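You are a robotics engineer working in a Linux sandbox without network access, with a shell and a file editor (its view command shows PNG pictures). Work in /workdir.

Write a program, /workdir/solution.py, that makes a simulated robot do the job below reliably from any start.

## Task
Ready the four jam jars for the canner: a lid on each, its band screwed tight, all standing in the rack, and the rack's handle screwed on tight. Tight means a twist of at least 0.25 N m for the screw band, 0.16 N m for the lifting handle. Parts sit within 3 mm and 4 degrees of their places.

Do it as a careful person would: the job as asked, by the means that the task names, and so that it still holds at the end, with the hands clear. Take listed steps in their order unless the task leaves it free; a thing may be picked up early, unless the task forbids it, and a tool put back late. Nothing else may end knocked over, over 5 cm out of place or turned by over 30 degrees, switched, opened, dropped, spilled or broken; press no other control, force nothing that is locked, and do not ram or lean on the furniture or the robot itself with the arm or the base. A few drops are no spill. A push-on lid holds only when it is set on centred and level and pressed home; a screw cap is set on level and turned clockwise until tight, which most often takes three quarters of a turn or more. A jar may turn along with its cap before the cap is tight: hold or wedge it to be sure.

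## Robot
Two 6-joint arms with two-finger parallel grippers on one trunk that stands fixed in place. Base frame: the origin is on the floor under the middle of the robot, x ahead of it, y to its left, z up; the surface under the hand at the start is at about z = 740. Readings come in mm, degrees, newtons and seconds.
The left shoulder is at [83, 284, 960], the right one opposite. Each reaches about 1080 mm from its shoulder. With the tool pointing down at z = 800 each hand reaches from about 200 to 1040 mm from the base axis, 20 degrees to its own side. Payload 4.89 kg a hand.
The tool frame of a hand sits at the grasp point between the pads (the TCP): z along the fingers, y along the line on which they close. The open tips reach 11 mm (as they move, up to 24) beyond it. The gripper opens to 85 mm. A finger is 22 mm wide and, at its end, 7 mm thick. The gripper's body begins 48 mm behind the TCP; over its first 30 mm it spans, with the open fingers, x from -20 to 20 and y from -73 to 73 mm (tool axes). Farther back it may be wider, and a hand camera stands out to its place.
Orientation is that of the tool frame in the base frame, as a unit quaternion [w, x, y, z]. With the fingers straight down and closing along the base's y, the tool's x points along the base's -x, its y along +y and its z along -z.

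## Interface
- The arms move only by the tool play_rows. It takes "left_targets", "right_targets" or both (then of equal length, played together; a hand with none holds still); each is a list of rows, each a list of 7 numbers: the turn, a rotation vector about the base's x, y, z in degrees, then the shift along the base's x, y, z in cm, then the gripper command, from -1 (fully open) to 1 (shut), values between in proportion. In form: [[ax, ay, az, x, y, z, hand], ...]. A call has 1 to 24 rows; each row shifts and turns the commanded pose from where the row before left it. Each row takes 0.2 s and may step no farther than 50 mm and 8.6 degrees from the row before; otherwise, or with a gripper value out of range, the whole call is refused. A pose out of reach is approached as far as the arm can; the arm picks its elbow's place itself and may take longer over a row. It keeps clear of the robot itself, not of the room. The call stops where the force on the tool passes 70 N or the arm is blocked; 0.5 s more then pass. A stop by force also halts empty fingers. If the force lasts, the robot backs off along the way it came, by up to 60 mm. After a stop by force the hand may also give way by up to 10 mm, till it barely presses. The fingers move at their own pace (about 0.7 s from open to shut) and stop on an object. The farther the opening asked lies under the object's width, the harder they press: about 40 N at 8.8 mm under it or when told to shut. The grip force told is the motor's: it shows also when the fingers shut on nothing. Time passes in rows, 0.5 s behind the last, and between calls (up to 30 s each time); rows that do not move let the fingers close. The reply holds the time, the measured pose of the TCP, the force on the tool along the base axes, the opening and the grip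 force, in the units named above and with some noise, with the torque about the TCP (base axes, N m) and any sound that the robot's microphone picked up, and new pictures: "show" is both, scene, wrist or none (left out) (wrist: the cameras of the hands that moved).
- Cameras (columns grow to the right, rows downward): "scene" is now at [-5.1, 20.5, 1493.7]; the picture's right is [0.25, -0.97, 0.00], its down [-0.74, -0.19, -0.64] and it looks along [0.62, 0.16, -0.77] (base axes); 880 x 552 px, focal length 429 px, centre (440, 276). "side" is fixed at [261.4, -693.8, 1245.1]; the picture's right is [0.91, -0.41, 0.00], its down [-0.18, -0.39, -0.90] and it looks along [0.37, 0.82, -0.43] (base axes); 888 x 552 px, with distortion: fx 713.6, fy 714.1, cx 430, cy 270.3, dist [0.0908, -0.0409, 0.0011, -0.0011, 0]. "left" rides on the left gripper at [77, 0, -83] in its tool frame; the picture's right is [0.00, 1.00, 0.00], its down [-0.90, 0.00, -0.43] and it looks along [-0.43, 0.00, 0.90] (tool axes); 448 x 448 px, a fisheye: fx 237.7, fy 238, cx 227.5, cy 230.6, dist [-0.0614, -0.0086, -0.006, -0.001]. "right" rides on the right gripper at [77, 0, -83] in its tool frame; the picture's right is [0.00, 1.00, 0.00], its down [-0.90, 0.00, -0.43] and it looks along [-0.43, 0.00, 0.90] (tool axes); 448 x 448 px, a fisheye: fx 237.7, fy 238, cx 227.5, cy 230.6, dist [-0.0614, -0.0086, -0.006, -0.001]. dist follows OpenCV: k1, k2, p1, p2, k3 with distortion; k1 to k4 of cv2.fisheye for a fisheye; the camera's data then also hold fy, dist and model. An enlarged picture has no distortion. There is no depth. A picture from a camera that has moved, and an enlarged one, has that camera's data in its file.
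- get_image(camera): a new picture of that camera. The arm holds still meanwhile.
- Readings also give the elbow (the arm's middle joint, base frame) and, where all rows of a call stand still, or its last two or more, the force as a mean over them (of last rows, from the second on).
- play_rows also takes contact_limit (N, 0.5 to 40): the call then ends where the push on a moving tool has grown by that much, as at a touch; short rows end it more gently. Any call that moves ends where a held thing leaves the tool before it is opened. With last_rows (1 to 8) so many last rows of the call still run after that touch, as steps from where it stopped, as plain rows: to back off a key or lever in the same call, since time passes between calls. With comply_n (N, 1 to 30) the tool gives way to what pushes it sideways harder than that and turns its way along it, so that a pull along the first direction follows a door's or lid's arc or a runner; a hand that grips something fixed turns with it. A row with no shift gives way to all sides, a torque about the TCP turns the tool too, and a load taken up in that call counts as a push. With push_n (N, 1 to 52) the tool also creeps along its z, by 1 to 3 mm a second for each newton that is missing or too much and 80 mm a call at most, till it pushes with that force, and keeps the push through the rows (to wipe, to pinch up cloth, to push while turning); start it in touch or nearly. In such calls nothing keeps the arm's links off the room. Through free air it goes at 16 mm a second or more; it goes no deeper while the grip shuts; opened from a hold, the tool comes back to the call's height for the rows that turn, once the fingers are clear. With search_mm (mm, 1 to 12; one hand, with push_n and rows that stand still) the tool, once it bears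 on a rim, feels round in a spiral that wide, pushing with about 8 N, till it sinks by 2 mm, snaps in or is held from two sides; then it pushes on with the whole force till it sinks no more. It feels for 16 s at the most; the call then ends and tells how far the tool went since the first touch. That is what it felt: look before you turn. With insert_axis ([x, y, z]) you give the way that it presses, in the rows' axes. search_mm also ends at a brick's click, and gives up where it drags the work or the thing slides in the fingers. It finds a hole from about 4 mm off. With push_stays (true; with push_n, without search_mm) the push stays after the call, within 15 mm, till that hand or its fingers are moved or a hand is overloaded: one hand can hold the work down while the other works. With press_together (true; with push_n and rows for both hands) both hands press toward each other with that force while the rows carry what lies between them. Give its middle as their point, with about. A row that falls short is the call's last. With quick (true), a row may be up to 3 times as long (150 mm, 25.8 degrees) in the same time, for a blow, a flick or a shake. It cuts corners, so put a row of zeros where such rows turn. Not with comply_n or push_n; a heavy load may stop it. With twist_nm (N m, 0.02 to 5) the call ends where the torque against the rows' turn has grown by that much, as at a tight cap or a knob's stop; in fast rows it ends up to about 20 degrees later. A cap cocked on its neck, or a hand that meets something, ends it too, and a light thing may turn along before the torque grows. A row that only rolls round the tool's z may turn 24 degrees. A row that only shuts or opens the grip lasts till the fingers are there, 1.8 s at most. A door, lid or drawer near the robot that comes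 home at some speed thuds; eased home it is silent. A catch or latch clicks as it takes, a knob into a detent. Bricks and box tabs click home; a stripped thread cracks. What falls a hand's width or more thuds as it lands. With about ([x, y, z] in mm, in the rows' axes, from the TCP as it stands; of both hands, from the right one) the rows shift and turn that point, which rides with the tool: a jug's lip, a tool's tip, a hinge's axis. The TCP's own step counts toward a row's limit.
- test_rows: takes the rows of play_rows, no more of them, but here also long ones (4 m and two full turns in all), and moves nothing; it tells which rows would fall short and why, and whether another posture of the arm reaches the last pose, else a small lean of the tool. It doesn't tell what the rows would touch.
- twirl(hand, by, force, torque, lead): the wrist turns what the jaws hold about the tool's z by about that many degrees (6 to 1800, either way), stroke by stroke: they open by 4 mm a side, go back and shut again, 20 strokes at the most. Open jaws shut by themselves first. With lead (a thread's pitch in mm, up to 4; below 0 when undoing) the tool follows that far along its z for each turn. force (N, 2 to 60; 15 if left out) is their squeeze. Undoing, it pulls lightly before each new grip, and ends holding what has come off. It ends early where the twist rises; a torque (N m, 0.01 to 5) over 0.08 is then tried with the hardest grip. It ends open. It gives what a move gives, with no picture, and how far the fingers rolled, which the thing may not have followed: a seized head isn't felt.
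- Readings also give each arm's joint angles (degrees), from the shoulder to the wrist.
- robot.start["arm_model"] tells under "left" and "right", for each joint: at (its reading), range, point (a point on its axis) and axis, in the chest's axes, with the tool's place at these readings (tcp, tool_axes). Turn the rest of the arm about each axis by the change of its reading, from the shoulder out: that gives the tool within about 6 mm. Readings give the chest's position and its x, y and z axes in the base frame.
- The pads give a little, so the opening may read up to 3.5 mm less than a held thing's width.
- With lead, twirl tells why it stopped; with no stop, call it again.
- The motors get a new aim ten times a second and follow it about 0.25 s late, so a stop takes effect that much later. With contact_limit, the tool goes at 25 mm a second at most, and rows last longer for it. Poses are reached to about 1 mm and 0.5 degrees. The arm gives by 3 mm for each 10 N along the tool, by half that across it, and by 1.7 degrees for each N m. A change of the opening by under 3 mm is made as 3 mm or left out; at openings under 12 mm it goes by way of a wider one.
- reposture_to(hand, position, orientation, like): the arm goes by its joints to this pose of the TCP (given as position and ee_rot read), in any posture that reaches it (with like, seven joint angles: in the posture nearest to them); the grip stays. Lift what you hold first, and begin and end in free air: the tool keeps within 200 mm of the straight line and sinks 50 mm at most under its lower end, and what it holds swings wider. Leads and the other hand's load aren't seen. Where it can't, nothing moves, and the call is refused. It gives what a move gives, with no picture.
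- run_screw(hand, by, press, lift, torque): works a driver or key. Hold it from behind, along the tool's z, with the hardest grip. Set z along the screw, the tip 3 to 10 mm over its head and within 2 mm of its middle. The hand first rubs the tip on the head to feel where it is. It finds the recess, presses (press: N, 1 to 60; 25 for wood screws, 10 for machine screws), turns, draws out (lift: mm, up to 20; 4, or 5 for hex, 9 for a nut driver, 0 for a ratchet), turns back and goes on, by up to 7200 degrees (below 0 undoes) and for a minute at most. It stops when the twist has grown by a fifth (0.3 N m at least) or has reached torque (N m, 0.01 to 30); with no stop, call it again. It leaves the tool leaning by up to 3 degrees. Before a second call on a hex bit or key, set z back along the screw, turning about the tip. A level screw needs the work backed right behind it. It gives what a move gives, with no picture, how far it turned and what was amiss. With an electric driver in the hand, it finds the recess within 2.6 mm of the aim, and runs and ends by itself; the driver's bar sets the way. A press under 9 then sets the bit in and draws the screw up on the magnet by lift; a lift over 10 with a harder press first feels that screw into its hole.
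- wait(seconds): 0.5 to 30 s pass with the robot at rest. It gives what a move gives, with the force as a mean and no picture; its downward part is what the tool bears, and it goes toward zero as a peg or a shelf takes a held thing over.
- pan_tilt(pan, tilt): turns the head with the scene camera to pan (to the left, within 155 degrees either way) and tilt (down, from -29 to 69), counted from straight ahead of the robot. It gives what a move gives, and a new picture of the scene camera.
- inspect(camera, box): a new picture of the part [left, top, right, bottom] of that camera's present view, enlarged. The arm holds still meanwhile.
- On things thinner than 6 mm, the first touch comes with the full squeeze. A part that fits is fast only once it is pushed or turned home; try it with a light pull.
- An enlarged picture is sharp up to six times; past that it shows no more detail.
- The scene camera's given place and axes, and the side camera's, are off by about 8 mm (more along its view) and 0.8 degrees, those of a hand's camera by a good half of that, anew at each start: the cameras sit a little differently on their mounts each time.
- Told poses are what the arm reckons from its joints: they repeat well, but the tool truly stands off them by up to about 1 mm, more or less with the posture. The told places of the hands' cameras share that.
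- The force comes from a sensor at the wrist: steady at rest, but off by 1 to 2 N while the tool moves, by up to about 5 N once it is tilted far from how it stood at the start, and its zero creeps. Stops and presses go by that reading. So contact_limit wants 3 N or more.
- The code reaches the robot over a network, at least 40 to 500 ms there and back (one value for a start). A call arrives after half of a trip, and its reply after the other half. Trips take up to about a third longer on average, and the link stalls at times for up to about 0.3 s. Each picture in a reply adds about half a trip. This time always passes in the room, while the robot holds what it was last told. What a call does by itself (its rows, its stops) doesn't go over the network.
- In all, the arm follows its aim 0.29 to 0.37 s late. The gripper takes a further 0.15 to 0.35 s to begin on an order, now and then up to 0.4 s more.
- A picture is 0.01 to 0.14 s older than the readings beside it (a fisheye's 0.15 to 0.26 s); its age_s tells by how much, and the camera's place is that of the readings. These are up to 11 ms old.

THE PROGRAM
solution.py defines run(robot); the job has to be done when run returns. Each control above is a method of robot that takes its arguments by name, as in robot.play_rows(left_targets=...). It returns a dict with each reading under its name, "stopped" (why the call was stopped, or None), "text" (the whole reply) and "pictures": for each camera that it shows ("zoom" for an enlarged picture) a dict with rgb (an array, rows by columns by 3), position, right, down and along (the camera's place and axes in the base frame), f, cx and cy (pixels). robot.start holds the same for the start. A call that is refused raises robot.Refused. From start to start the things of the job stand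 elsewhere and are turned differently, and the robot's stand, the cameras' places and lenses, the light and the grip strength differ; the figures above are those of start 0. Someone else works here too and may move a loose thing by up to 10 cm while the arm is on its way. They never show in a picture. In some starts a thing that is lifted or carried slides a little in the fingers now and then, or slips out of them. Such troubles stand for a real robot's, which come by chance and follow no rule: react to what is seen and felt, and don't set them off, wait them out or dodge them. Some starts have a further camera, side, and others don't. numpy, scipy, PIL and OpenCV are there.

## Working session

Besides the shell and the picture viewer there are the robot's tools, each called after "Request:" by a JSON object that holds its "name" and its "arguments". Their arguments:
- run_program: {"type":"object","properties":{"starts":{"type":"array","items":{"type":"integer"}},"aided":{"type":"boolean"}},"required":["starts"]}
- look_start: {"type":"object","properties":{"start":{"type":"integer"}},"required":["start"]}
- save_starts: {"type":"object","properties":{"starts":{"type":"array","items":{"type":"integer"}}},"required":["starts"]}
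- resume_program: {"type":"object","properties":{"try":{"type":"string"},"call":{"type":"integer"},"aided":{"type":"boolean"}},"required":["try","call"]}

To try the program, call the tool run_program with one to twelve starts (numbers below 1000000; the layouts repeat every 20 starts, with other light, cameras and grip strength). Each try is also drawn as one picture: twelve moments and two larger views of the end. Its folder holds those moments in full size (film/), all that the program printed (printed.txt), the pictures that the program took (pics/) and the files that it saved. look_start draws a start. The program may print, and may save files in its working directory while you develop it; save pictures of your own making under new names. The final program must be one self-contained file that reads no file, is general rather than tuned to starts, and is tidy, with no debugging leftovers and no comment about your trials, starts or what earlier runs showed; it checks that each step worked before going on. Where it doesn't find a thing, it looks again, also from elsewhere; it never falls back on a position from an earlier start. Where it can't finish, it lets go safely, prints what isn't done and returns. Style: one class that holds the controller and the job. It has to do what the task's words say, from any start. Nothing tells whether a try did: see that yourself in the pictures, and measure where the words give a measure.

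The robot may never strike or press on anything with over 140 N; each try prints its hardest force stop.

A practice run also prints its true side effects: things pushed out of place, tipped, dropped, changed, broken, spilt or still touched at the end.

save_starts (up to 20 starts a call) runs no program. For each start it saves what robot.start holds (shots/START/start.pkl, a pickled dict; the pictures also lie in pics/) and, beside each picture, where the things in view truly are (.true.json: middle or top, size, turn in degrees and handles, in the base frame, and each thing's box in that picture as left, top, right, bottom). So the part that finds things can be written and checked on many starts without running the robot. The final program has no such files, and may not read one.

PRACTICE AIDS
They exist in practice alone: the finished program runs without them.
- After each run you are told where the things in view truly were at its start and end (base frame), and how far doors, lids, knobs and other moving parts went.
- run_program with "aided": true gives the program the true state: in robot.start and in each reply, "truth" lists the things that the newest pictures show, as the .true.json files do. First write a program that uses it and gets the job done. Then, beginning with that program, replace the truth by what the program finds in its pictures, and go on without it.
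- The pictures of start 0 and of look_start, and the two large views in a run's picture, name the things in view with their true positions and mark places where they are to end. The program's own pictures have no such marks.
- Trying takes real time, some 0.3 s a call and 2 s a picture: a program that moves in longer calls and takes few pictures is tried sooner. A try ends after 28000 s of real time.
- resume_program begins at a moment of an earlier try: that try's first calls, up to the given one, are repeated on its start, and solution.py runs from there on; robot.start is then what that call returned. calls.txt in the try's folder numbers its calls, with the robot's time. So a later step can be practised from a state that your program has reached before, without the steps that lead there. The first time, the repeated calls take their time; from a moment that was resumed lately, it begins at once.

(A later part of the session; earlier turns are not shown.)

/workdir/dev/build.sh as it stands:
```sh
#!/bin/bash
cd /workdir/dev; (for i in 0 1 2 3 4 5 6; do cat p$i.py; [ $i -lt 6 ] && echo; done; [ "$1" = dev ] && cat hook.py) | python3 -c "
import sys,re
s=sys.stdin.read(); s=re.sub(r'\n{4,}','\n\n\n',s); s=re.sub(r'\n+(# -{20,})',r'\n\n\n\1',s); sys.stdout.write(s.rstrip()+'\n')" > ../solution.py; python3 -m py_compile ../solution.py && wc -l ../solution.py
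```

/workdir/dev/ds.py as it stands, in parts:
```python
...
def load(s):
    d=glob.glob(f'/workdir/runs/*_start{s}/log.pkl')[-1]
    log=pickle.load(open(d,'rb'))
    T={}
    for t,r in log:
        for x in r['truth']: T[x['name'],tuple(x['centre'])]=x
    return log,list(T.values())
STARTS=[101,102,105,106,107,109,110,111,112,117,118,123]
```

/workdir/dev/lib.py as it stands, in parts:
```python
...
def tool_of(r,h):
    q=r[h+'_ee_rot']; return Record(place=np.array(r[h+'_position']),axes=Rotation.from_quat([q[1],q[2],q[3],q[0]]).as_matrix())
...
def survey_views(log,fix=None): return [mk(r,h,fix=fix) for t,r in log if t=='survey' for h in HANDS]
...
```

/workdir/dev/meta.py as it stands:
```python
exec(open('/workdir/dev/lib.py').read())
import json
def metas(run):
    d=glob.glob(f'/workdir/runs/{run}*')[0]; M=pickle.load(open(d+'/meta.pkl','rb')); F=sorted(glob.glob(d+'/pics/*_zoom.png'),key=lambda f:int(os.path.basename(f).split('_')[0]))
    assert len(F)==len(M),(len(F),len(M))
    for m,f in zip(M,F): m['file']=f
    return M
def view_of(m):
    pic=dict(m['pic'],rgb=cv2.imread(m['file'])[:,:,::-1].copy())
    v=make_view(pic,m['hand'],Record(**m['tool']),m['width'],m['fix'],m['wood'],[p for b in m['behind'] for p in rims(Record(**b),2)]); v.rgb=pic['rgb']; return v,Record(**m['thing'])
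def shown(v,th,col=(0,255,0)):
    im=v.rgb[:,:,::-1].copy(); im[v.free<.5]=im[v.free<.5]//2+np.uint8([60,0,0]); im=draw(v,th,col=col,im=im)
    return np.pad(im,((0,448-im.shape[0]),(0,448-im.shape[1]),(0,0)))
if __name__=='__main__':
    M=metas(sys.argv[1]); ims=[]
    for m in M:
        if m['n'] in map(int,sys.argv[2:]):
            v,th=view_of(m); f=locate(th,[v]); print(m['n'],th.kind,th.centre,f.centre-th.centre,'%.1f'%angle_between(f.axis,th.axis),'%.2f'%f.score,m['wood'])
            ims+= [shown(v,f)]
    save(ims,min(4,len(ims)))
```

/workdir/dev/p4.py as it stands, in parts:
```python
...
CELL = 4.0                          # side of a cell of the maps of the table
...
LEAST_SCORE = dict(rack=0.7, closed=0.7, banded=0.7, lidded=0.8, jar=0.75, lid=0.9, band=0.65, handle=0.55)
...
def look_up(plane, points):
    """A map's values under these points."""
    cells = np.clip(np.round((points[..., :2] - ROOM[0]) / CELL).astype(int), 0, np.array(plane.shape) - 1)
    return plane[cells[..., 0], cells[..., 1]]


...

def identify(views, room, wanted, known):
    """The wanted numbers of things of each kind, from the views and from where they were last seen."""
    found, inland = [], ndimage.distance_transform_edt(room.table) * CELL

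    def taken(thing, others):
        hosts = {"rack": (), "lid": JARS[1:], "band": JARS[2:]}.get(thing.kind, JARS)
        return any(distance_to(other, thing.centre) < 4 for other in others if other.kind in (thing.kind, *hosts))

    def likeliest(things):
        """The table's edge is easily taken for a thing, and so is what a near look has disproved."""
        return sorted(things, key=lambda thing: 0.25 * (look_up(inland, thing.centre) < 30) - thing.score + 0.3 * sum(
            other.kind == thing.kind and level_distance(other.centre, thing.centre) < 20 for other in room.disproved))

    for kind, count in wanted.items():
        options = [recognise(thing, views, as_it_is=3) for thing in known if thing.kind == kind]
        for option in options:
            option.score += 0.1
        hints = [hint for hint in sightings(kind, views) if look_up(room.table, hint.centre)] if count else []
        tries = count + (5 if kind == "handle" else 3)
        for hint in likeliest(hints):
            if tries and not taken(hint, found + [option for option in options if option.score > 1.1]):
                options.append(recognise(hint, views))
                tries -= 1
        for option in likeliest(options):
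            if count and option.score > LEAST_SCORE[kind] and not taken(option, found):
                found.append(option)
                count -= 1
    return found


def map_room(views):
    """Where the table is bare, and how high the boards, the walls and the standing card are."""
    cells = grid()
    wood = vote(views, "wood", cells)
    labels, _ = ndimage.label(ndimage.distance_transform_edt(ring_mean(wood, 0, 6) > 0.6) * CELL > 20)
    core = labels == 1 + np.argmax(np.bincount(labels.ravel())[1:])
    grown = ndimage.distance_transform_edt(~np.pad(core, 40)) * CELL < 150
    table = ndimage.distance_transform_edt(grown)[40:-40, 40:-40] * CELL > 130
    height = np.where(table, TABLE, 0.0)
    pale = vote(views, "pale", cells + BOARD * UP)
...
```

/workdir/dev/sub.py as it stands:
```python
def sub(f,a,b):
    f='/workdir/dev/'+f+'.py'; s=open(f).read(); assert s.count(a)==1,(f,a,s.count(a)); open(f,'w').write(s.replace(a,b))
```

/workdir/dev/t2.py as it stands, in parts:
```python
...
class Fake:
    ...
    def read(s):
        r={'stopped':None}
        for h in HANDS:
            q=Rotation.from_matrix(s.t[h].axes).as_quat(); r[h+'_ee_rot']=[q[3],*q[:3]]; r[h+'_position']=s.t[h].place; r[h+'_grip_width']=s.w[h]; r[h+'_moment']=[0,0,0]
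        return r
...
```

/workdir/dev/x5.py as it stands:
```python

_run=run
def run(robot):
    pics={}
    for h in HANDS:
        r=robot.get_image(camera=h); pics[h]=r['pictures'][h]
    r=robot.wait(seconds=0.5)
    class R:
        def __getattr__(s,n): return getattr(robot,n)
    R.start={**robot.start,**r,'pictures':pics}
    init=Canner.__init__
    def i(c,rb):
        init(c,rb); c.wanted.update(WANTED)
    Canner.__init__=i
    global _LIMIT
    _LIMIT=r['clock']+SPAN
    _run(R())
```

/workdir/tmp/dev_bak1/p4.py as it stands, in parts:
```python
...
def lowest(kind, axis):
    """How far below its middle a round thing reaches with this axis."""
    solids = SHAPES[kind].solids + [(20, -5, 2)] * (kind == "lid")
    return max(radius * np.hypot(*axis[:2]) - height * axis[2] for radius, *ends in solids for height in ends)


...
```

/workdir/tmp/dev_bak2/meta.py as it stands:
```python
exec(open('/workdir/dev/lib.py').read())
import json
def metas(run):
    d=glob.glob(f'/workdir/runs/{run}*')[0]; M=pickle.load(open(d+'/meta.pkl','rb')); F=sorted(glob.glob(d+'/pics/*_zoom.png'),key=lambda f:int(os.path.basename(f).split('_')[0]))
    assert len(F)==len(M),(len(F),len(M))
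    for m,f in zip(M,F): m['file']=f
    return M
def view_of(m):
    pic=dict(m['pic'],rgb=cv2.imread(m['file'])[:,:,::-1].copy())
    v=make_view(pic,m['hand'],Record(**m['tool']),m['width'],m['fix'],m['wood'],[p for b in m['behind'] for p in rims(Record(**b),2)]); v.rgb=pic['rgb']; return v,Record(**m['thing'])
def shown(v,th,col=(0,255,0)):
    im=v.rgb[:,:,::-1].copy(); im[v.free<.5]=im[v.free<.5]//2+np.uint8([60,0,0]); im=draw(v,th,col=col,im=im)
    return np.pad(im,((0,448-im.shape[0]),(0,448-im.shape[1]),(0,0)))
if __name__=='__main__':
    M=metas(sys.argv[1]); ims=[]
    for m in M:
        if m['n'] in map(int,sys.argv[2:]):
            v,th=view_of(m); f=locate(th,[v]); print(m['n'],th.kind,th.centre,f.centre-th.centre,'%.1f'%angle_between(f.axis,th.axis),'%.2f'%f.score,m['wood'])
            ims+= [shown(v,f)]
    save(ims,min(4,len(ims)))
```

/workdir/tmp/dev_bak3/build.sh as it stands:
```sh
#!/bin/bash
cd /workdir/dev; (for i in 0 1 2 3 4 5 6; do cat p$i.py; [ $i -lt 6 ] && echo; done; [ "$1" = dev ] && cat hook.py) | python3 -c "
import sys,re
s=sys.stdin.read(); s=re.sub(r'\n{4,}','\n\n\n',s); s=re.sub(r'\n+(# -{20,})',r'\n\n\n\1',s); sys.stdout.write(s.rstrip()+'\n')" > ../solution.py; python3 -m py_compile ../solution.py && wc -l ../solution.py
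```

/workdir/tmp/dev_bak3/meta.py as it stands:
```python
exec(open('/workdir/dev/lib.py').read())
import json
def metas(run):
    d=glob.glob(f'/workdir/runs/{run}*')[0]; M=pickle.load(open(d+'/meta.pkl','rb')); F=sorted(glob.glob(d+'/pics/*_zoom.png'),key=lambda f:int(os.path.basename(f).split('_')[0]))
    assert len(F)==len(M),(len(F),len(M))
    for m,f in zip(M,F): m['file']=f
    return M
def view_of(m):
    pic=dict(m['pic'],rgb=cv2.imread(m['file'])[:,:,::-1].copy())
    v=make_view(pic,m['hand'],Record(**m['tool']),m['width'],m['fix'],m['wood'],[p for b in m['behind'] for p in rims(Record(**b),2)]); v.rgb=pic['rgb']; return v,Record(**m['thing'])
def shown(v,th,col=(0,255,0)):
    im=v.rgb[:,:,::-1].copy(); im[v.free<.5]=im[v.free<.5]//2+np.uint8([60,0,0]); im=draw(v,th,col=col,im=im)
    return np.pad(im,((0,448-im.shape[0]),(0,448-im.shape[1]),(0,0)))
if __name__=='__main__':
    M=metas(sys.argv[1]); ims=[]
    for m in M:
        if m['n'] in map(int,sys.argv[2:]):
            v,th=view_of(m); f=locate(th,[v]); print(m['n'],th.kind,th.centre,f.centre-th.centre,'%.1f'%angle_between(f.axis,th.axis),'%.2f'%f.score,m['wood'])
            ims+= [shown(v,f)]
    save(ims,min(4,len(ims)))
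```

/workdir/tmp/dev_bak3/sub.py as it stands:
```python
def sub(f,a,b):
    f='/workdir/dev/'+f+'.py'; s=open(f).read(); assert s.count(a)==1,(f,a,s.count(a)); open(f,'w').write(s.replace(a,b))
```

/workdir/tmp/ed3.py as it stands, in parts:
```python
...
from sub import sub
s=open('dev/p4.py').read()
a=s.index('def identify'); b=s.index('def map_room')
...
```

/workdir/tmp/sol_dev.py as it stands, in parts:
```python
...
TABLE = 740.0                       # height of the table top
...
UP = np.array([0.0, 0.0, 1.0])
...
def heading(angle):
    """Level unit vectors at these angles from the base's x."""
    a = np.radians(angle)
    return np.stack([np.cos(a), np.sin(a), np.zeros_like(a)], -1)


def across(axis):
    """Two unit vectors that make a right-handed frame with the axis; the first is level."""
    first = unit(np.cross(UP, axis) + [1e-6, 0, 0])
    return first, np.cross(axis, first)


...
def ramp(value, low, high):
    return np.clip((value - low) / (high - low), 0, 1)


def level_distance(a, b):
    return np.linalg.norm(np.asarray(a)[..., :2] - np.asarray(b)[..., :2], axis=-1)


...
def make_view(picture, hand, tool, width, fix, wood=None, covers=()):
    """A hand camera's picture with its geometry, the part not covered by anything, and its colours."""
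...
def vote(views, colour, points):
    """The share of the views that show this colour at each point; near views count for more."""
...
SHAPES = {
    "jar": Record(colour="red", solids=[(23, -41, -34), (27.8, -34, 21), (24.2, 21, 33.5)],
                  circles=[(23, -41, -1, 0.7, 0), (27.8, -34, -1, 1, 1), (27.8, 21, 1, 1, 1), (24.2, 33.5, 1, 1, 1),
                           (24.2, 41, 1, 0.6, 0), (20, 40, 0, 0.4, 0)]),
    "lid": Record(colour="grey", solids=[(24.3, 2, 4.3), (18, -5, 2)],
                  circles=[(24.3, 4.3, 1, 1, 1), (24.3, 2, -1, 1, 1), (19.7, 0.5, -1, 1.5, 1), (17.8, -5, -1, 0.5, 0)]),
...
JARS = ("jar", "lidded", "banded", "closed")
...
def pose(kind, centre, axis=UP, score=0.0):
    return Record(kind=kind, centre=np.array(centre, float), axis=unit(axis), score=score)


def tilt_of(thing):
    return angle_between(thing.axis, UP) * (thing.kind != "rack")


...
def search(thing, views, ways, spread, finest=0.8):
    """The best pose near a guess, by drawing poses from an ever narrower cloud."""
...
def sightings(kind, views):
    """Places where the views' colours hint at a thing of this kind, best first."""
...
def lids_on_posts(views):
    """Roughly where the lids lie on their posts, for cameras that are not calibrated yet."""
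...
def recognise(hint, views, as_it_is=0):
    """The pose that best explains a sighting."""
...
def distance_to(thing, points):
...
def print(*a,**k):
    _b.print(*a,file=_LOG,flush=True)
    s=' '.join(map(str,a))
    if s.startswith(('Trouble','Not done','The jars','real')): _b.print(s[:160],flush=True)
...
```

Request:
{"name": "resume_program", "arguments": {"try": "012_start0", "call": 278, "aided": true}}

```text
start 0: the program ran to its end; ended at 1660 s after 583 calls; force stops 0; side effects: none; picture: runs/022_start0/film.png
truly, at the start (base frame, mm): canning rack middle [683.0, 73.0, 756.0], turned 179.0 degrees; jam jar middle [479.0, 579.0, 790.0], turned -28.0 degrees; jar lid middle [532.0, -135.0, 766.0], turned -90.0 degrees; jam jar middle [749.0, 424.0, 790.0], turned 97.0 degrees; jar lid middle [532.0, -225.0, 766.0], turned -90.0 degrees; jam jar middle [491.0, 266.0, 790.0], turned -162.0 degrees; jar lid middle [622.0, -135.0, 766.0], turned -90.0 degrees; jam jar middle [724.0, 549.0, 790.0], turned 29.0 degrees; jar lid middle [622.0, -225.0, 766.0], turned -90.0 degrees; screw band middle [554.0, 418.0, 758.0], turned 82.0 degrees; screw band middle [684.0, 221.0, 756.0], turned 45.0 degrees; screw band middle [455.0, -173.0, 757.0], turned -5.0 degrees; screw band middle [706.0, -185.0, 758.0], turned 53.0 degrees; lifting handle middle [686.0, -305.0, 810.0], turned -122.0 degrees; jar board middle [617.0, 407.0, 744.0], turned -91.0 degrees; lid board middle [622.0, -225.0, 750.0], turned -90.0 degrees
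truly, at the end (base frame, mm): canning rack middle [683.0, 73.0, 756.0], turned 179.0 degrees; jam jar middle [304.0, -1.0, 781.0], turned -103.0 degrees; jar lid middle [390.0, -23.0, 745.0], turned -138.0 degrees; jam jar middle [749.0, 424.0, 790.0], turned 97.0 degrees; jar lid middle [532.0, -225.0, 766.0], turned -90.0 degrees; jam jar middle [730.0, 118.0, 789.0], turned -179.0 degrees; jar lid middle [730.0, 118.0, 830.0], turned -37.0 degrees; jam jar middle [724.0, 549.0, 790.0], turned 29.0 degrees; jar lid middle [622.0, -225.0, 766.0], turned -90.0 degrees; screw band middle [730.0, 118.0, 828.0], turned -139.0 degrees; screw band middle [684.0, 221.0, 756.0], turned 45.0 degrees; screw band middle [455.0, -173.0, 757.0], turned -5.0 degrees; screw band middle [706.0, -185.0, 758.0], turned 53.0 degrees; lifting handle middle [686.0, -305.0, 810.0], turned -122.0 degrees; lid board middle [622.0, -225.0, 750.0], turned -90.0 degrees; yellow napkin middle [425.0, -686.0, 757.0], its own corners [[358.0, -604.0, 741.0], [319.0, -721.0, 741.0], [437.0, -771.0, 741.0], [548.0, -657.0, 744.0]], 36% lying open
Trouble: the lid is not where it was
Trouble: the lid is not where it was
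Trouble: the lid is not where it was
Trouble: the lid is not where it was
Trouble: the lid is not where it was
Trouble: the lid is not where it was
Trouble: the lid is not where it was
Trouble: the lid is not where it was
Trouble: the lid is not where it was
Not done: dev limit
real 1320 s, cpu 76, clock 1660, MB 443
```

```bash
cd /workdir && head -70 runs/022_start0/log.txt | cut -c1-300
```

```text
 634 #41 calib right [0.09, -0.17, 0.07, 6.26, -0.29, 5.94]
Trouble: the lid is not where it was
 745 #100 calib right [0.23, -0.16, 0.04, 6.3, 0.34, 5.97]
Trouble: the lid is not where it was
 857 #159 calib right [0.21, -0.03, -0.29, 5.74, 0.17, 6.13]
Trouble: the lid is not where it was
 970 #218 calib right [0.17, 0.04, -0.4, 5.6, 0.07, 5.72]
Trouble: the lid is not where it was
1082 #277 calib right [0.23, -0.2, -0.14, 6.45, 0.4, 6.04]
Trouble: the lid is not where it was
1193 #336 calib right [0.16, -0.25, -0.17, 6.84, 0.12, 5.57]
Trouble: the lid is not where it was
1304 #395 calib right [0.06, -0.15, 0.01, 6.15, -0.45, 6.0]
Trouble: the lid is not where it was
1416 #454 calib right [0.1, -0.2, 0.1, 6.33, -0.19, 5.76]
Trouble: the lid is not where it was
1527 #513 calib right [0.38, -0.29, -0.06, 6.76, 0.99, 5.92]
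Trouble: the lid is not where it was
1639 #572 calib right [0.13, -0.17, -0.1, 6.36, -0.13, 5.97]
Not done: dev limit
real 1320 s, cpu 76, clock 1660, MB 443
```

```bash
cd /workdir && cat dev/lib.py; ls runs/022_start0/pics | head -8; cat runs/022_start0/pics/$(ls runs/022_start0/pics | grep json | sed -n 3p); cat dev/c14.py | head -40
```

```text
import sys,os,time; sys.path.insert(0,'/workdir/dev')
from ds import *
for f in ('p0','p1','p2','p3','p4','p5'):
    if os.path.exists(f'/workdir/dev/{f}.py'): exec(compile(open(f'/workdir/dev/{f}.py').read(),f+'.py','exec'))
np.set_printoptions(precision=2,suppress=True,linewidth=200)
def tool_of(r,h):
    q=r[h+'_ee_rot']; return Record(place=np.array(r[h+'_position']),axes=Rotation.from_quat([q[1],q[2],q[3],q[0]]).as_matrix())
def mk(r,h,cam=None,fix=None,wood=None):
    v=make_view(r['pictures'][cam or h],h,tool_of(r,h),r[h+'_grip_width'],np.zeros(6) if fix is None else fix[h],wood); v.rgb=r['pictures'][cam or h]['rgb']; return v
def survey_views(log,fix=None): return [mk(r,h,fix=fix) for t,r in log if t=='survey' for h in HANDS]
def save(ims,n,name='a'):
    ims=list(ims)
    while len(ims)%n: ims.append(0*ims[0])
    cv2.imwrite(f'/workdir/tmp/{name}.png',np.vstack([np.hstack(ims[i:i+n]) for i in range(0,len(ims),n)]))
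KIND={'jam jar':'jar','jar lid':'lid','screw band':'band','lifting handle':'handle','canning rack':'rack'}
def draw(v,th,k=1,col=(0,255,0),im=None):
    if im is None: im=cv2.resize(v.rgb[:,:,::-1],None,fx=k,fy=k,interpolation=cv2.INTER_CUBIC)
    L=outline(th.kind,th.centre[None],th.axis[None],v); px,o,l=L.pixels,L.outward,L.length
    for u,n,w in zip(px[0],o[0],l[0]):
        if w>0:
            u=(u+.5)*k-.5; t=n[::-1]*[1,-1]*2.5
            cv2.line(im,tuple(((u-t)*16).astype(int)),tuple(((u+t)*16).astype(int)),col,1,cv2.LINE_AA,4)
    return im
FIX=pickle.load(open('/workdir/tmp/fix.pkl','rb'))
321_right.json
321_right.png
322_left.json
322_left.png
323_right.json
323_right.png
327_left.json
327_left.png
{"position": [804.7, -189.8, 1163.4], "right": [-0.7913, -0.6114, -0.0029], "down": [-0.5546, 0.716, 0.4239], "along": [-0.2571, 0.3371, -0.9057], "f": 237.7, "cx": 227.5, "cy": 230.6, "fy": 238.0, "dist": [-0.0614, -0.0086, -0.006, -0.001], "model": "fisheye", "age_s": 0.222}exec(open('/workdir/dev/lib.py').read())
for s in [int(a) for a in sys.argv[1:]] or STARTS:
    log,T=load(s); V=survey_views(log,FIX[s]); room=map_room(V); t0=time.time()
    F=identify(V,room,dict(rack=1, closed=0, banded=0, lidded=0, jar=4, lid=4, band=4, handle=1),[]); o=[]
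    for th in F:
        t=min((t for t in T if KIND.get(t['name'])==th.kind),key=lambda t:level_distance(th.centre,t['centre'])); d=th.centre-t['centre']+16*UP*(th.kind=='rack')
        tl=angle_between(th.axis,UP)*(th.kind!='rack')
        if np.linalg.norm(d)>5 or abs(tl-t['tilt'])>9: o.append('%s %.2f %s %d/%d'%(th.kind,th.score,d.round(),tl,t['tilt']))
    print(s,len(F),'%.0fs'%(time.time()-t0),o,flush=True)
```

```bash
cd /workdir && cat > dev/rv.py <<'EOF'
import sys; sys.path.insert(0,'/workdir/dev')
from meta import *
def run_views(run,lo=0,hi=1e9,fix=None):
    d=glob.glob(f'/workdir/runs/{run}*')[0]; C=pickle.load(open(d+'/calls.pkl','rb'))['calls']
    F=sorted((f for f in glob.glob(d+'/pics/*.png') if f.endswith(('left.png','right.png'))),key=lambda f:int(os.path.basename(f).split('_')[0]))
    G=[i for i,c in enumerate(C) if c[0]=='get_image']; F=F[len(F)-len(G):]; V=[]; rd={}; k=0
    for i,(ctl,a,r) in enumerate(C):
        rd.update(r)
        if ctl=='get_image':
            f=F[k]; k+=1; h=a['camera']; assert f.endswith(h+'.png')
            if lo<=i+1<=hi:
                pic=json.load(open(f[:-4]+'.json')); pic['rgb']=cv2.imread(f)[:,:,::-1].copy()
                v=make_view(pic,h,tool_of(rd,h),rd[h+'_grip_width'],np.zeros(6) if fix is None else np.array(fix[h])); v.rgb=pic['rgb']; v.n=i+1; V.append(v)
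    return V
EOF
cat > dev/c24.py <<'EOF'
import sys; sys.path.insert(0,'/workdir/dev')
from rv import *
V=run_views(sys.argv[1],0,30); print(len(V))
for h in sightings('lid',V)[:10]:
    r=recognise(h,V); print(h.centre,'%.2f'%h.score,r.centre,'%.2f t%.0f'%(r.score,tilt_of(r)))
EOF
python3 dev/c24.py 022_start0; python3 dev/c24.py 020_start230;  python3 dev/c24.py 020_start226
```

```text
13
[ 532. -226.  766.] 0.93 [ 537.17 -223.59  774.39] 0.88 t3
[ 624. -226.  766.] 0.92 [ 625.94 -224.66  779.88] 0.88 t17
[ 528. -226.  749.] 0.79 [ 532.5  -230.66  767.67] 0.83 t8
[ 624. -226.  749.] 0.78 [ 626.57 -222.62  768.62] 0.83 t3
[392. -22. 749.] 0.66 [389.29 -22.2  753.24] 1.07 t167
[400. -30. 766.] 0.58 [391.28 -23.37 756.44] 1.07 t168
[816.  46. 749.] 0.43 [813.95  53.98 760.7 ] 0.43 t22
[ 544. -226.  823.] 0.43 [ 541.63 -225.11  796.37] 0.74 t9
[ 620. -222.  823.] 0.40 [ 624.09 -225.28  794.18] 0.76 t8
[ 816. -102.  749.] 0.39 [ 819.19 -101.02  750.06] 0.51 t12
13
[ 624. -222.  766.] 0.91 [ 627.29 -220.93  765.99] 0.81 t16
[ 624. -134.  766.] 0.91 [ 623.61 -139.84  769.47] 0.76 t13
[ 536. -226.  766.] 0.91 [ 537.32 -221.99  768.5 ] 0.84 t4
[ 532. -134.  766.] 0.91 [ 536.37 -132.58  767.72] 0.80 t2
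[ 532. -226.  749.] 0.85 [ 536.45 -221.63  763.13] 0.83 t2
[ 624. -226.  749.] 0.83 [ 627.2  -220.79  764.64] 0.81 t11
[ 532. -134.  749.] 0.82 [ 535.27 -129.9   761.23] 0.79 t4
[ 624. -130.  749.] 0.81 [ 626.66 -129.07  762.38] 0.80 t6
[ 816. -102.  749.] 0.41 [814.02 -99.24 753.34] 0.44 t10
[812.  46. 749.] 0.41 [811.32  55.19 758.09] 0.40 t21
13
[780. -74. 766.] 0.95 [781.62 -74.73 762.5 ] 1.49 t5
[868. -74. 766.] 0.93 [871.9  -74.21 762.86] 1.52 t5
[780.  14. 766.] 0.93 [780.95  15.01 763.48] 1.50 t4
[868.  14. 766.] 0.92 [871.26  16.06 762.8 ] 1.51 t4
[784. -74. 749.] 0.87 [781.88 -74.65 762.  ] 1.49 t6
[876. -74. 749.] 0.83 [872.04 -73.98 762.62] 1.52 t6
[784.  18. 749.] 0.83 [780.88  15.67 761.71] 1.49 t3
[876.  18. 749.] 0.79 [871.65  16.43 761.97] 1.50 t5
[1056.   50.  749.] 0.51 [1068.41   53.81  740.9 ] 0.66 t16
[1044.   42.  766.] 0.48 [1057.16   46.57  759.7 ] 0.65 t29
```

```bash
cd /workdir && python3 - <<'EOF'
import sys; sys.path.insert(0,'dev')
from sub import sub
sub('p4','''    lids = []
    for hint in sightings("lid", views):
        if 20 < hint.centre[2] - TABLE < 40 and hint.score > 0.4:
            lids.append(hint)
    return lids[:4]
''','''    hints = [hint for hint in sightings("lid", views) if 20 < hint.centre[2] - TABLE < 40]
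    return [hint for hint in hints[:4] if hint.score > max(0.4, 0.85 * hints[0].score)]
''')
EOF
cat > dev/c25.py <<'EOF'
exec(open('/workdir/dev/lib.py').read())
for s in STARTS:
    log,T=load(s); V=survey_views(log); print(s,['%.2f'%h.score for h in lids_on_posts(V)],['%.2f'%h.score for h in sightings('lid',V) if 20<h.centre[2]-TABLE<40][:6])
EOF
python3 dev/c25.py; dev/build.sh dev; cp solution.py tmp/sol_dev.py; (cat tmp/sol_dev.py; cat dev/x5.py; echo "WANTED=dict(closed=1,jar=3,lid=3,band=3); SPAN=1000") > solution.py
```

```text
101 ['0.91', '0.90', '0.89', '0.89'] ['0.91', '0.90', '0.89', '0.89', '0.41', '0.40']
102 ['0.93', '0.93', '0.93', '0.92'] ['0.93', '0.93', '0.93', '0.92', '0.45', '0.41']
105 ['0.96', '0.96', '0.95', '0.95'] ['0.96', '0.96', '0.95', '0.95', '0.41', '0.40']
106 ['0.86', '0.85', '0.85', '0.84'] ['0.86', '0.85', '0.85', '0.84', '0.51', '0.39']
107 ['0.91', '0.90', '0.88', '0.87'] ['0.91', '0.90', '0.88', '0.87', '0.36', '0.35']
109 ['0.95', '0.93', '0.92', '0.92'] ['0.95', '0.93', '0.92', '0.92', '0.40', '0.39']
110 ['0.94', '0.93', '0.93', '0.91'] ['0.94', '0.93', '0.93', '0.91', '0.41', '0.40']
111 ['0.96', '0.95', '0.94', '0.94'] ['0.96', '0.95', '0.94', '0.94', '0.43', '0.41']
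112 ['0.91', '0.90', '0.90', '0.89'] ['0.91', '0.90', '0.90', '0.89', '0.36', '0.34']
117 ['0.95', '0.94', '0.94', '0.94'] ['0.95', '0.94', '0.94', '0.94', '0.36', '0.35']
118 ['0.96', '0.94', '0.94', '0.93'] ['0.96', '0.94', '0.94', '0.93', '0.42', '0.37']
123 ['0.94', '0.94', '0.94', '0.93'] ['0.94', '0.94', '0.94', '0.93', '0.31', '0.30']
1767 ../solution.py
```

Request:
{"name": "resume_program", "arguments": {"try": "012_start0", "call": 278, "aided": true}}

```text
start 0: the program ran to its end; ended at 1563 s after 379 calls; force stops 0; side effects: none; picture: runs/023_start0/film.png
truly, at the start (base frame, mm): canning rack middle [683.0, 73.0, 756.0], turned 179.0 degrees; jam jar middle [479.0, 579.0, 790.0], turned -28.0 degrees; jar lid middle [532.0, -135.0, 766.0], turned -90.0 degrees; jam jar middle [749.0, 424.0, 790.0], turned 97.0 degrees; jar lid middle [532.0, -225.0, 766.0], turned -90.0 degrees; jam jar middle [491.0, 266.0, 790.0], turned -162.0 degrees; jar lid middle [622.0, -135.0, 766.0], turned -90.0 degrees; jam jar middle [724.0, 549.0, 790.0], turned 29.0 degrees; jar lid middle [622.0, -225.0, 766.0], turned -90.0 degrees; screw band middle [554.0, 418.0, 758.0], turned 82.0 degrees; screw band middle [684.0, 221.0, 756.0], turned 45.0 degrees; screw band middle [455.0, -173.0, 757.0], turned -5.0 degrees; screw band middle [706.0, -185.0, 758.0], turned 53.0 degrees; lifting handle middle [686.0, -305.0, 810.0], turned -122.0 degrees; jar board middle [617.0, 407.0, 744.0], turned -91.0 degrees; lid board middle [622.0, -225.0, 750.0], turned -90.0 degrees
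truly, at the end (base frame, mm): canning rack middle [683.0, 73.0, 756.0], turned 179.0 degrees; jam jar middle [304.0, -1.0, 781.0], turned -103.0 degrees; jar lid middle [390.0, -23.0, 745.0], turned -138.0 degrees; jam jar middle [749.0, 424.0, 790.0], turned 97.0 degrees; jar lid middle [532.0, -225.0, 766.0], turned -90.0 degrees; jam jar middle [730.0, 118.0, 789.0], turned -179.0 degrees; jar lid middle [730.0, 118.0, 830.0], turned -37.0 degrees; jam jar middle [724.0, 549.0, 790.0], turned 29.0 degrees; jar lid middle [622.0, -225.0, 766.0], turned -90.0 degrees; screw band middle [730.0, 118.0, 828.0], turned -139.0 degrees; screw band middle [684.0, 221.0, 756.0], turned 45.0 degrees; screw band middle [455.0, -173.0, 757.0], turned -5.0 degrees; screw band middle [706.0, -185.0, 758.0], turned 53.0 degrees; lifting handle middle [686.0, -305.0, 810.0], turned -122.0 degrees; jar board middle [617.0, 407.0, 744.0], turned -91.0 degrees; yellow napkin middle [425.0, -686.0, 757.0], its own corners [[358.0, -604.0, 741.0], [319.0, -721.0, 741.0], [437.0, -771.0, 741.0], [548.0, -657.0, 744.0]], 36% lying open
Trouble: the jar is not where it was
Trouble: the jar cannot be reached
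Trouble: the jar cannot be reached
Trouble: the jar cannot be reached
Trouble: the jar cannot be reached
Trouble: the jar cannot be reached
Trouble: the jar cannot be reached
Trouble: the jar cannot be reached
Trouble: the jar cannot be reached
Trouble: the jar cannot be reached
Trouble: the jar cannot be reached
Not done: dev limit
real 850 s, cpu 279, clock 1563, MB 433
```

```bash
cd /workdir && head -64 runs/023_start0/log.txt | cut -c1-330
```

```text
 634 #41 calib right [0.36, -0.06, -0.09, 5.84, 1.13, 5.56]
 664 #57 calib left [0.47, -0.28, -0.24, -3.33, -1.86, -3.36]
 664 #57 stock missing [] 
     rack[681.5  74.9 740. ] t0 s1.50
     closed[722.7 553.3 771.9] t7 s1.36
     jar[749.5 424.7 787.7] t2 s1.55
     jar[305.   -3.6 781.5] t1 s1.27
     jar[729.3 118.7 800. ] t1 s0.98
     lid[ 531.5 -225.7  765.3] t7 s1.51
     lid[ 621.8 -225.1  765.5] t3 s1.49
     lid[388.3 -23.1 745.4] t166 s1.29
     band[685.4 220.9 755.9] t16 s1.47
     band[ 705.7 -184.6  760.6] t5 s1.47
     band[ 453.  -173.8  752.2] t22 s1.31
     handle[ 686.3 -304.4  807.5] t0 s0.99
 664 #57 SET_ASIDE 
 699 #61 RAISED [('step', 1618), ('set_aside', 1411), ('fetch', 1324), ('look', 1159)] ['jar[731.7 120.2 800.5] t0 s0.62', 'jar[731.7 120.3 800.5] t0 s0.62', 'jar[730.7 119.9 798.7] t0 s0.59', 'jar[730.7 119.9 798.8] t0 s0.58', 'jar[730.8 120.4 790. ] t180 s0.64']
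Trouble: the jar is not where it was
 752 #87 stock missing [] 
     rack[681.7  74.8 740. ] t0 s1.54
     closed[723.7 552.9 771.8] t6 s1.48
     jar[749.5 424.  787.6] t2 s1.66
     jar[304.9  -3.7 781.3] t1 s1.29
     jar[728.6 118.1 801.1] t1 s1.12
     lid[ 531.5 -225.9  765.4] t7 s1.62
     lid[ 621.9 -225.4  765.5] t4 s1.60
     lid[387.8 -23.3 745.1] t165 s1.37
     band[685.8 221.  757. ] t16 s1.57
     band[ 705.7 -184.8  761.5] t3 s1.53
     band[ 453.4 -174.   752.6] t24 s1.40
     handle[ 686.8 -304.5  807.8] t1 s1.05
 752 #87 SET_ASIDE 
 784 #92   look l jar[728.7 119.9 790. ] t180 s0.66 d [  0.1   1.8 -11.1] n5  ERR[-1.3  1.9  1. ]/t0
 784 #92 EXAMINE 
 792 #96   look l jar[729.6 118.4 798.4] t0 s0.58 d [-0.1 -0.4  0. ] n4  ERR[-1.4  1.5  1. ]/t0
 792 #96 RAISED [('step', 1618), ('set_aside', 1416)] ['jar[727.9 118.9 790. ] t180 s0.80', 'jar[728.6 119.5 790. ] t180 s0.74', 'jar[728.6 119.5 790. ] t180 s0.74', 'jar[729.6 118.4 798.4] t0 s0.58']
Trouble: the jar cannot be reached
 844 #122 stock missing [] 
     rack[681.9  74.8 740. ] t0 s1.60
     closed[723.4 552.8 771.5] t6 s1.48
     jar[749.4 424.6 787.8] t1 s1.66
     jar[304.9  -3.3 781.1] t1 s1.32
     jar[728.2 116.7 792.8] t179 s1.09
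     lid[ 531.8 -225.5  766.1] t4 s1.61
     lid[ 621.9 -225.4  766.3] t4 s1.60
     lid[388.  -23.  744.2] t164 s1.35
     band[685.6 221.  756.9] t15 s1.57
     band[ 705.8 -184.6  761.4] t3 s1.54
     band[ 453.9 -174.   753.6] t24 s1.39
     handle[ 686.9 -304.6  808. ] t1 s1.05
 844 #122 SET_ASIDE 
 844 #122 EXAMINE 
 878 #127   look l jar[729.7 118.5 798.5] t0 s0.59 d [ 0.5  2.9 -2.8] n4  ERR[-1.3  1.6  1. ]/t0
 878 #127 RAISED [('step', 1618), ('set_aside', 1416)] ['jar[728.3 118.7 790. ] t180 s0.79', 'jar[728.7 119.6 790. ] t180 s0.75', 'jar[728.8 119.6 790. ] t180 s0.75', 'jar[729.7 118.5 798.5] t0 s0.59']
Trouble: the jar cannot be reached
 930 #153 stock missing [] 
     rack[681.6  74.8 740. ] t0 s1.54
     closed[723.9 553.2 771.1] t6 s1.44
     jar[749.3 423.7 788.1] t2 s1.65
     jar[304.6  -3.4 781. ] t0 s1.34
     jar[727.9 116.1 793.7] t178 s1.09
     lid[ 531.7 -225.5  766.1] t4 s1.61
     lid[ 621.8 -225.1  766.8] t4 s1.58
     lid[388.1 -22.7 744.7] t165 s1.37
```

```bash
cd /workdir && python3 - <<'EOF'
import sys; sys.path.insert(0,'dev')
from sub import sub
s=open('dev/p4.py').read()
a=s.index('def identify('); b=s.index('def map_room(')
new='''def identify(views, room, wanted, known):
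    """The wanted numbers of things of each kind; what still stands where it was known keeps its kind."""
    found, inland = [], ndimage.distance_transform_edt(room.table) * CELL

    def taken(thing, others):
        hosts = {"rack": (), "lid": JARS[1:], "band": JARS[2:]}.get(thing.kind, JARS)
        return any(distance_to(other, thing.centre) < 4 for other in others if other.kind in (thing.kind, *hosts))

    def doubt(thing):
        """What speaks against a find: the table's edge near it, a near look that missed it, the table in its way."""
        missed = sum(other.kind == thing.kind and level_distance(other.centre, thing.centre) < 20
                     for other in room.disproved)
        bottom = thing.centre[2] - (0 if thing.kind == "rack" else lowest(thing.kind, thing.axis))
        sunk = ramp(look_up(room.floor, thing.centre) - bottom, 10, 18)
        return 0.25 * (look_up(inland, thing.centre) < 30) + 0.3 * missed + 0.5 * sunk

    def accept(options):
        for option in sorted(options, key=lambda thing: doubt(thing) - thing.score):
            count = sum(other.kind == option.kind for other in found)
            if count < wanted[option.kind] and option.score > LEAST_SCORE[option.kind] and not taken(option, found):
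                found.append(option)

    again = [recognise(thing, views, as_it_is=3) for thing in known]
    accept(now for now, then in zip(again, known) if np.linalg.norm(now.centre - then.centre) < 12
           and now.score - doubt(now) > LEAST_SCORE[now.kind] + 0.3)
    for kind, count in wanted.items():
        count -= sum(thing.kind == kind for thing in found)
        options = [thing for thing in again if thing.kind == kind]
        hints = [hint for hint in sightings(kind, views) if look_up(room.table, hint.centre)] if count else []
        tries = count + (5 if kind == "handle" else 3)
        for hint in sorted(hints, key=lambda thing: 0.25 * (look_up(inland, thing.centre) < 30) - thing.score):
            if tries and not taken(hint, found + [option for option in options if option.score > 1.1]):
                options.append(recognise(hint, views))
                tries -= 1
        accept(options)
    return found


'''
open('dev/p4.py','w').write(s[:a]+new+s[b:])
EOF
cat > dev/c26.py <<'EOF'
import sys; sys.path.insert(0,'/workdir/dev')
from rv import *
fix=dict(right=[0.36, -0.06, -0.09, 5.84, 1.13, 5.56],left=[0.47, -0.28, -0.24, -3.33, -1.86, -3.36])
V=run_views('023_start0',0,26,fix); print(len(V)); room=map_room(V)
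W=dict(rack=1, closed=1, banded=0, lidded=0, jar=3, lid=3, band=3, handle=1)
F=identify(V,room,W,[])
for t in F: print(t.kind,t.centre,'%.2f %.0f'%(t.score,tilt_of(t)))
V=run_views('023_start0',62,87,fix); print(len(V)); t0=time.time()
F=identify(V,room,W,F); print(time.time()-t0)
for t in F: print(t.kind,t.centre,'%.2f %.0f'%(t.score,tilt_of(t)))
EOF
python3 dev/c26.py; python3 dev/c14.py
```

```text
12
rack [681.46  74.87 740.  ] 1.49 0
closed [306.61  -4.65 780.02] 1.29 171
jar [723.02 551.12 788.16] 1.57 4
jar [749.41 424.61 787.81] 1.55 2
jar [728.15 118.62 800.39] 1.00 1
lid [ 531.54 -225.73  765.38] 1.51 7
lid [ 621.83 -225.13  765.57] 1.49 3
lid [388.27 -23.06 745.34] 1.29 166
band [685.32 220.96 755.82] 1.47 15
band [ 705.67 -184.55  760.62] 1.46 5
band [728.54 120.1  826.46] 1.34 11
handle [ 686.32 -304.37  807.41] 0.96 0
12
12.740491151809692
jar [723.35 551.02 788.19] 1.57 4
jar [749.41 424.06 787.25] 1.55 2
lid [ 531.36 -225.93  765.21] 1.52 6
lid [ 621.89 -225.42  765.5 ] 1.50 5
band [685.79 220.99 756.88] 1.47 16
rack [681.7   74.87 740.  ] 1.45 0
band [ 705.65 -184.75  761.4 ] 1.43 3
band [729.13 119.58 826.91] 1.27 6
lid [387.65 -23.1  744.89] 1.27 164
handle [ 686.82 -304.54  807.67] 0.95 1
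closed [728.15 123.73 789.69] 1.36 6
jar [305.06  -3.79 781.38] 1.19 1
101 14 18s []
102 14 19s []
105 14 18s []
106 14 17s ['jar 1.49 [ 2.  3. -5.] 4/0', 'jar 1.38 [ 3.  1. -6.] 3/0', 'band 0.90 [ 0. -0.  1.] 9/0', 'handle 1.07 [ 2. -1. -5.] 0/0']
107 14 21s []
109 14 19s []
110 14 21s []
111 14 18s []
112 14 19s []
117 14 19s ['handle 0.99 [-0. -2. -5.] 0/0']
118 14 18s []
123 14 18s []
```

```bash
cd /workdir && cat > dev/c27.py <<'EOF'
import sys,re; sys.path.insert(0,'/workdir/dev')
from rv import *
def stocks(run):
    L=open(glob.glob(f'/workdir/runs/{run}*')[0]+'/log.txt').read().split('\n'); fix={}; out=[]
    for i,l in enumerate(L):
        m=re.search(r'calib (\w+) (.*)',l)
        if m: fix[m[1]]=eval(m[2])
        m=re.search(r'#(\d+) stock',l)
        if m:
            T=[]
            for k in L[i+1:]:
                q=re.match(r'     (\w+)\[(.*)\] t(\d+) s(.*)',k)
                if not q: break
                T.append(pose(q[1],[float(x) for x in q[2].split()],UP,float(q[4]))); T[-1].t=int(q[3])
            out.append((int(m[1]),T))
    return fix,out
if __name__=='__main__':
  for run in sys.argv[1:]:
    fix,S=stocks(run)
    for n,T in S[1:2]:
        V=run_views(run,n-27,n,fix); o=[]
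        for t in T:
            if t.kind in JARS and t.t<20:
                c=t.centre+(48 if t.kind=='closed' else 41)*UP
                o.append('%s %.2f'%(t.kind,vote(V,'gold',c+23.5*heading(np.arange(0,360,20))).mean()))
        print(run,n,len(V),o)
EOF
python3 dev/c27.py 020_start222 020_start226 020_start228 020_start230 020_start231 023_start0
```

```text
020_start222 216 12 ['closed 0.46', 'jar 0.00', 'jar 0.00']
020_start226 345 12 ['closed 0.58', 'closed 0.45', 'jar 0.02', 'jar 0.01']
020_start228 325 12 ['closed 0.84', 'closed 0.48', 'jar 0.01', 'jar 0.00']
020_start230 385 12 ['closed 0.81', 'closed 0.68', 'lidded 0.00']
020_start231 277 12 ['closed 0.50', 'lidded 0.00', 'jar 0.00']
023_start0 87 12 ['closed 0.00', 'jar 0.00', 'jar 0.00', 'jar 0.31']
```

```bash
cd /workdir && python3 - <<'EOF'
import sys; sys.path.insert(0,'dev')
from sub import sub
sub('p4','''        """What speaks against a find: the table's edge near it, a near look that missed it, the table in its way."""
''','''        """What speaks against a find: the table's edge, a near look that missed it, its height, a want of gold."""
''')
sub('p4','''        return 0.25 * (look_up(inland, thing.centre) < 30) + 0.3 * missed + 0.5 * sunk
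''','''        top = thing.centre + 47 * thing.axis + 23.5 * circle(thing.axis)
        bare = thing.kind in ("banded", "closed") and vote(views, "gold", top).mean() < 0.1
        return 0.25 * (look_up(inland, thing.centre) < 30) + 0.3 * missed + 0.5 * (sunk + bare)
''')
sub('p3','''    circle = heading(np.arange(0, 360, 22.5))[:, :2] @ np.array(across(thing.axis))
    return [np.vstack([thing.centre + (radius + grow) * circle + z * thing.axis for z in (low - grow, high + grow)])
            for radius, low, high in SHAPES[thing.kind].solids]
''','''    return [np.vstack([thing.centre + (radius + grow) * circle(thing.axis) + z * thing.axis
                       for z in (low - grow, high + grow)]) for radius, low, high in SHAPES[thing.kind].solids]
''')
sub('p0','''def align(a, b):''','''def circle(axis):
    """Sixteen unit vectors round an axis."""
    return heading(np.arange(0, 360, 22.5))[:, :2] @ np.array(across(axis))


def align(a, b):''')
EOF
python3 dev/c26.py; dev/build.sh dev; cp solution.py tmp/sol_dev.py; (cat tmp/sol_dev.py; cat dev/x5.py; echo "WANTED=dict(closed=1,jar=3,lid=3,band=3); SPAN=1100") > solution.py
```

```text
12
rack [681.46  74.87 740.  ] 1.49 0
closed [306.61  -4.65 780.02] 1.29 171
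jar [723.02 551.12 788.16] 1.57 4
jar [749.41 424.61 787.81] 1.55 2
jar [728.15 118.62 800.39] 1.00 1
lid [ 531.54 -225.73  765.38] 1.51 7
lid [ 621.83 -225.13  765.57] 1.49 3
lid [388.27 -23.06 745.34] 1.29 166
band [685.32 220.96 755.82] 1.47 15
band [ 705.67 -184.55  760.62] 1.46 5
band [728.54 120.1  826.46] 1.34 11
handle [ 686.32 -304.37  807.41] 0.96 0
12
11.3844473361969
jar [723.35 551.02 788.19] 1.57 4
jar [749.41 424.06 787.25] 1.55 2
lid [ 531.36 -225.93  765.21] 1.52 6
lid [ 621.89 -225.42  765.5 ] 1.50 5
band [685.79 220.99 756.88] 1.47 16
rack [681.7   74.87 740.  ] 1.45 0
band [ 705.65 -184.75  761.4 ] 1.43 3
band [729.13 119.58 826.91] 1.27 6
lid [387.65 -23.1  744.89] 1.27 164
handle [ 686.82 -304.54  807.67] 0.95 1
closed [728.15 123.73 789.69] 1.36 6
jar [305.06  -3.79 781.38] 1.19 1
1781 ../solution.py
```

```bash
cd /workdir && cat > dev/c28.py <<'EOF'
import sys; sys.path.insert(0,'/workdir/dev')
from rv import *
fix=dict(right=[0.36, -0.06, -0.09, 5.84, 1.13, 5.56],left=[0.47, -0.28, -0.24, -3.33, -1.86, -3.36])
V=run_views('023_start0',0,26,fix); room=map_room(V)
for h in [h for h in sightings('closed',V) if look_up(room.table,h.centre)][:8]:
    r=recognise(h,V); top=r.centre+47*r.axis+23.5*circle(r.axis)
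    print(h.centre,'%.2f'%h.score,r.centre,'%.2f t%.0f'%(r.score,tilt_of(r)),'gold %.2f'%vote(V,'gold',top).mean())
EOF
python3 dev/c28.py
```

```text
[724. 554. 780.] 0.85 [722.77 553.31 771.94] 1.36 t7 gold 0.00
[752. 422. 780.] 0.82 [750.79 423.2  774.52] 1.28 t4 gold 0.00
[296.   2. 780.] 0.73 [306.61  -4.65 780.02] 1.29 t171 gold 0.00
[ 676. -634.  780.] 0.68 [ 680.43 -643.22  763.34] 0.67 t112 gold 0.00
[732. 114. 780.] 0.55 [728.2  124.78 789.43] 1.38 t8 gold 0.56
[ 540. -218.  780.] 0.41 [ 531.06 -227.59  760.57] 0.47 t14 gold 0.00
[ 624. -214.  780.] 0.38 [ 622.79 -225.82  764.72] 0.38 t10 gold 0.00
[ 988. -370.  780.] 0.36 [ 984.18 -388.06  800.48] 0.28 t32 gold 0.00
```

```bash
cd /workdir && python3 - <<'EOF'
import sys; sys.path.insert(0,'dev')
from sub import sub
sub('p4','''        tries = count + (5 if kind == "handle" else 3)
''','''        tries = count + 5
''')
EOF
python3 dev/c26.py | head -8; dev/build.sh dev; cp solution.py tmp/sol_dev.py; (cat tmp/sol_dev.py; cat dev/x5.py; echo "WANTED=dict(closed=1,jar=3,lid=3,band=3); SPAN=1100") > solution.py
```

```text
12
rack [681.46  74.87 740.  ] 1.49 0
closed [306.61  -4.65 780.02] 1.29 171
jar [723.02 551.12 788.16] 1.57 4
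jar [749.41 424.61 787.81] 1.55 2
jar [728.15 118.62 800.39] 1.00 1
lid [ 531.54 -225.73  765.38] 1.51 7
lid [ 621.83 -225.13  765.57] 1.49 3
1781 ../solution.py
```

Request:
{"name": "resume_program", "arguments": {"try": "012_start0", "call": 278, "aided": true}}

```text
start 0: the program ran to its end; ended at 1661 s after 530 calls; force stops 0; side effects: none; picture: runs/024_start0/film.png
truly, at the start (base frame, mm): canning rack middle [683.0, 73.0, 756.0], turned 179.0 degrees; jam jar middle [479.0, 579.0, 790.0], turned -28.0 degrees; jar lid middle [532.0, -135.0, 766.0], turned -90.0 degrees; jam jar middle [749.0, 424.0, 790.0], turned 97.0 degrees; jar lid middle [532.0, -225.0, 766.0], turned -90.0 degrees; jam jar middle [491.0, 266.0, 790.0], turned -162.0 degrees; jar lid middle [622.0, -135.0, 766.0], turned -90.0 degrees; jam jar middle [724.0, 549.0, 790.0], turned 29.0 degrees; jar lid middle [622.0, -225.0, 766.0], turned -90.0 degrees; screw band middle [554.0, 418.0, 758.0], turned 82.0 degrees; screw band middle [684.0, 221.0, 756.0], turned 45.0 degrees; screw band middle [455.0, -173.0, 757.0], turned -5.0 degrees; screw band middle [706.0, -185.0, 758.0], turned 53.0 degrees; lifting handle middle [686.0, -305.0, 810.0], turned -122.0 degrees; jar board middle [617.0, 407.0, 744.0], turned -91.0 degrees; lid board middle [622.0, -225.0, 750.0], turned -90.0 degrees
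truly, at the end (base frame, mm): canning rack middle [683.0, 73.0, 756.0], turned 179.0 degrees; jam jar middle [728.0, 28.0, 789.0], turned -118.0 degrees; jar lid middle [638.0, 119.0, 830.0], turned -44.0 degrees; jam jar middle [639.0, 119.0, 789.0], turned 38.0 degrees; jar lid middle [303.0, 146.0, 822.0], turned 178.0 degrees; jam jar middle [730.0, 118.0, 789.0], turned -179.0 degrees; jar lid middle [730.0, 118.0, 830.0], turned -37.0 degrees; jam jar middle [303.0, 146.0, 781.0], turned 118.0 degrees; jar lid middle [728.0, 28.0, 830.0], turned -70.0 degrees; screw band middle [730.0, 118.0, 828.0], turned -139.0 degrees; screw band middle [639.0, 119.0, 828.0], turned 81.0 degrees; screw band middle [303.0, 146.0, 826.0], turned 100.0 degrees; screw band middle [728.0, 28.0, 828.0], turned -121.0 degrees; lifting handle middle [680.0, -383.0, 758.0], turned 17.0 degrees; jar board middle [617.0, 407.0, 744.0], turned -91.0 degrees; long log middle [262.0, 320.0, 461.0], turned -90.0 degrees
Trouble: the lid slipped out of the right hand
Trouble: stopped in row 5 (right hand): the arm was blocked (hand on something outside); the commanded pose is now the measured one
Not done: dev limit
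real 953 s, cpu 118, clock 1661, MB 430
```

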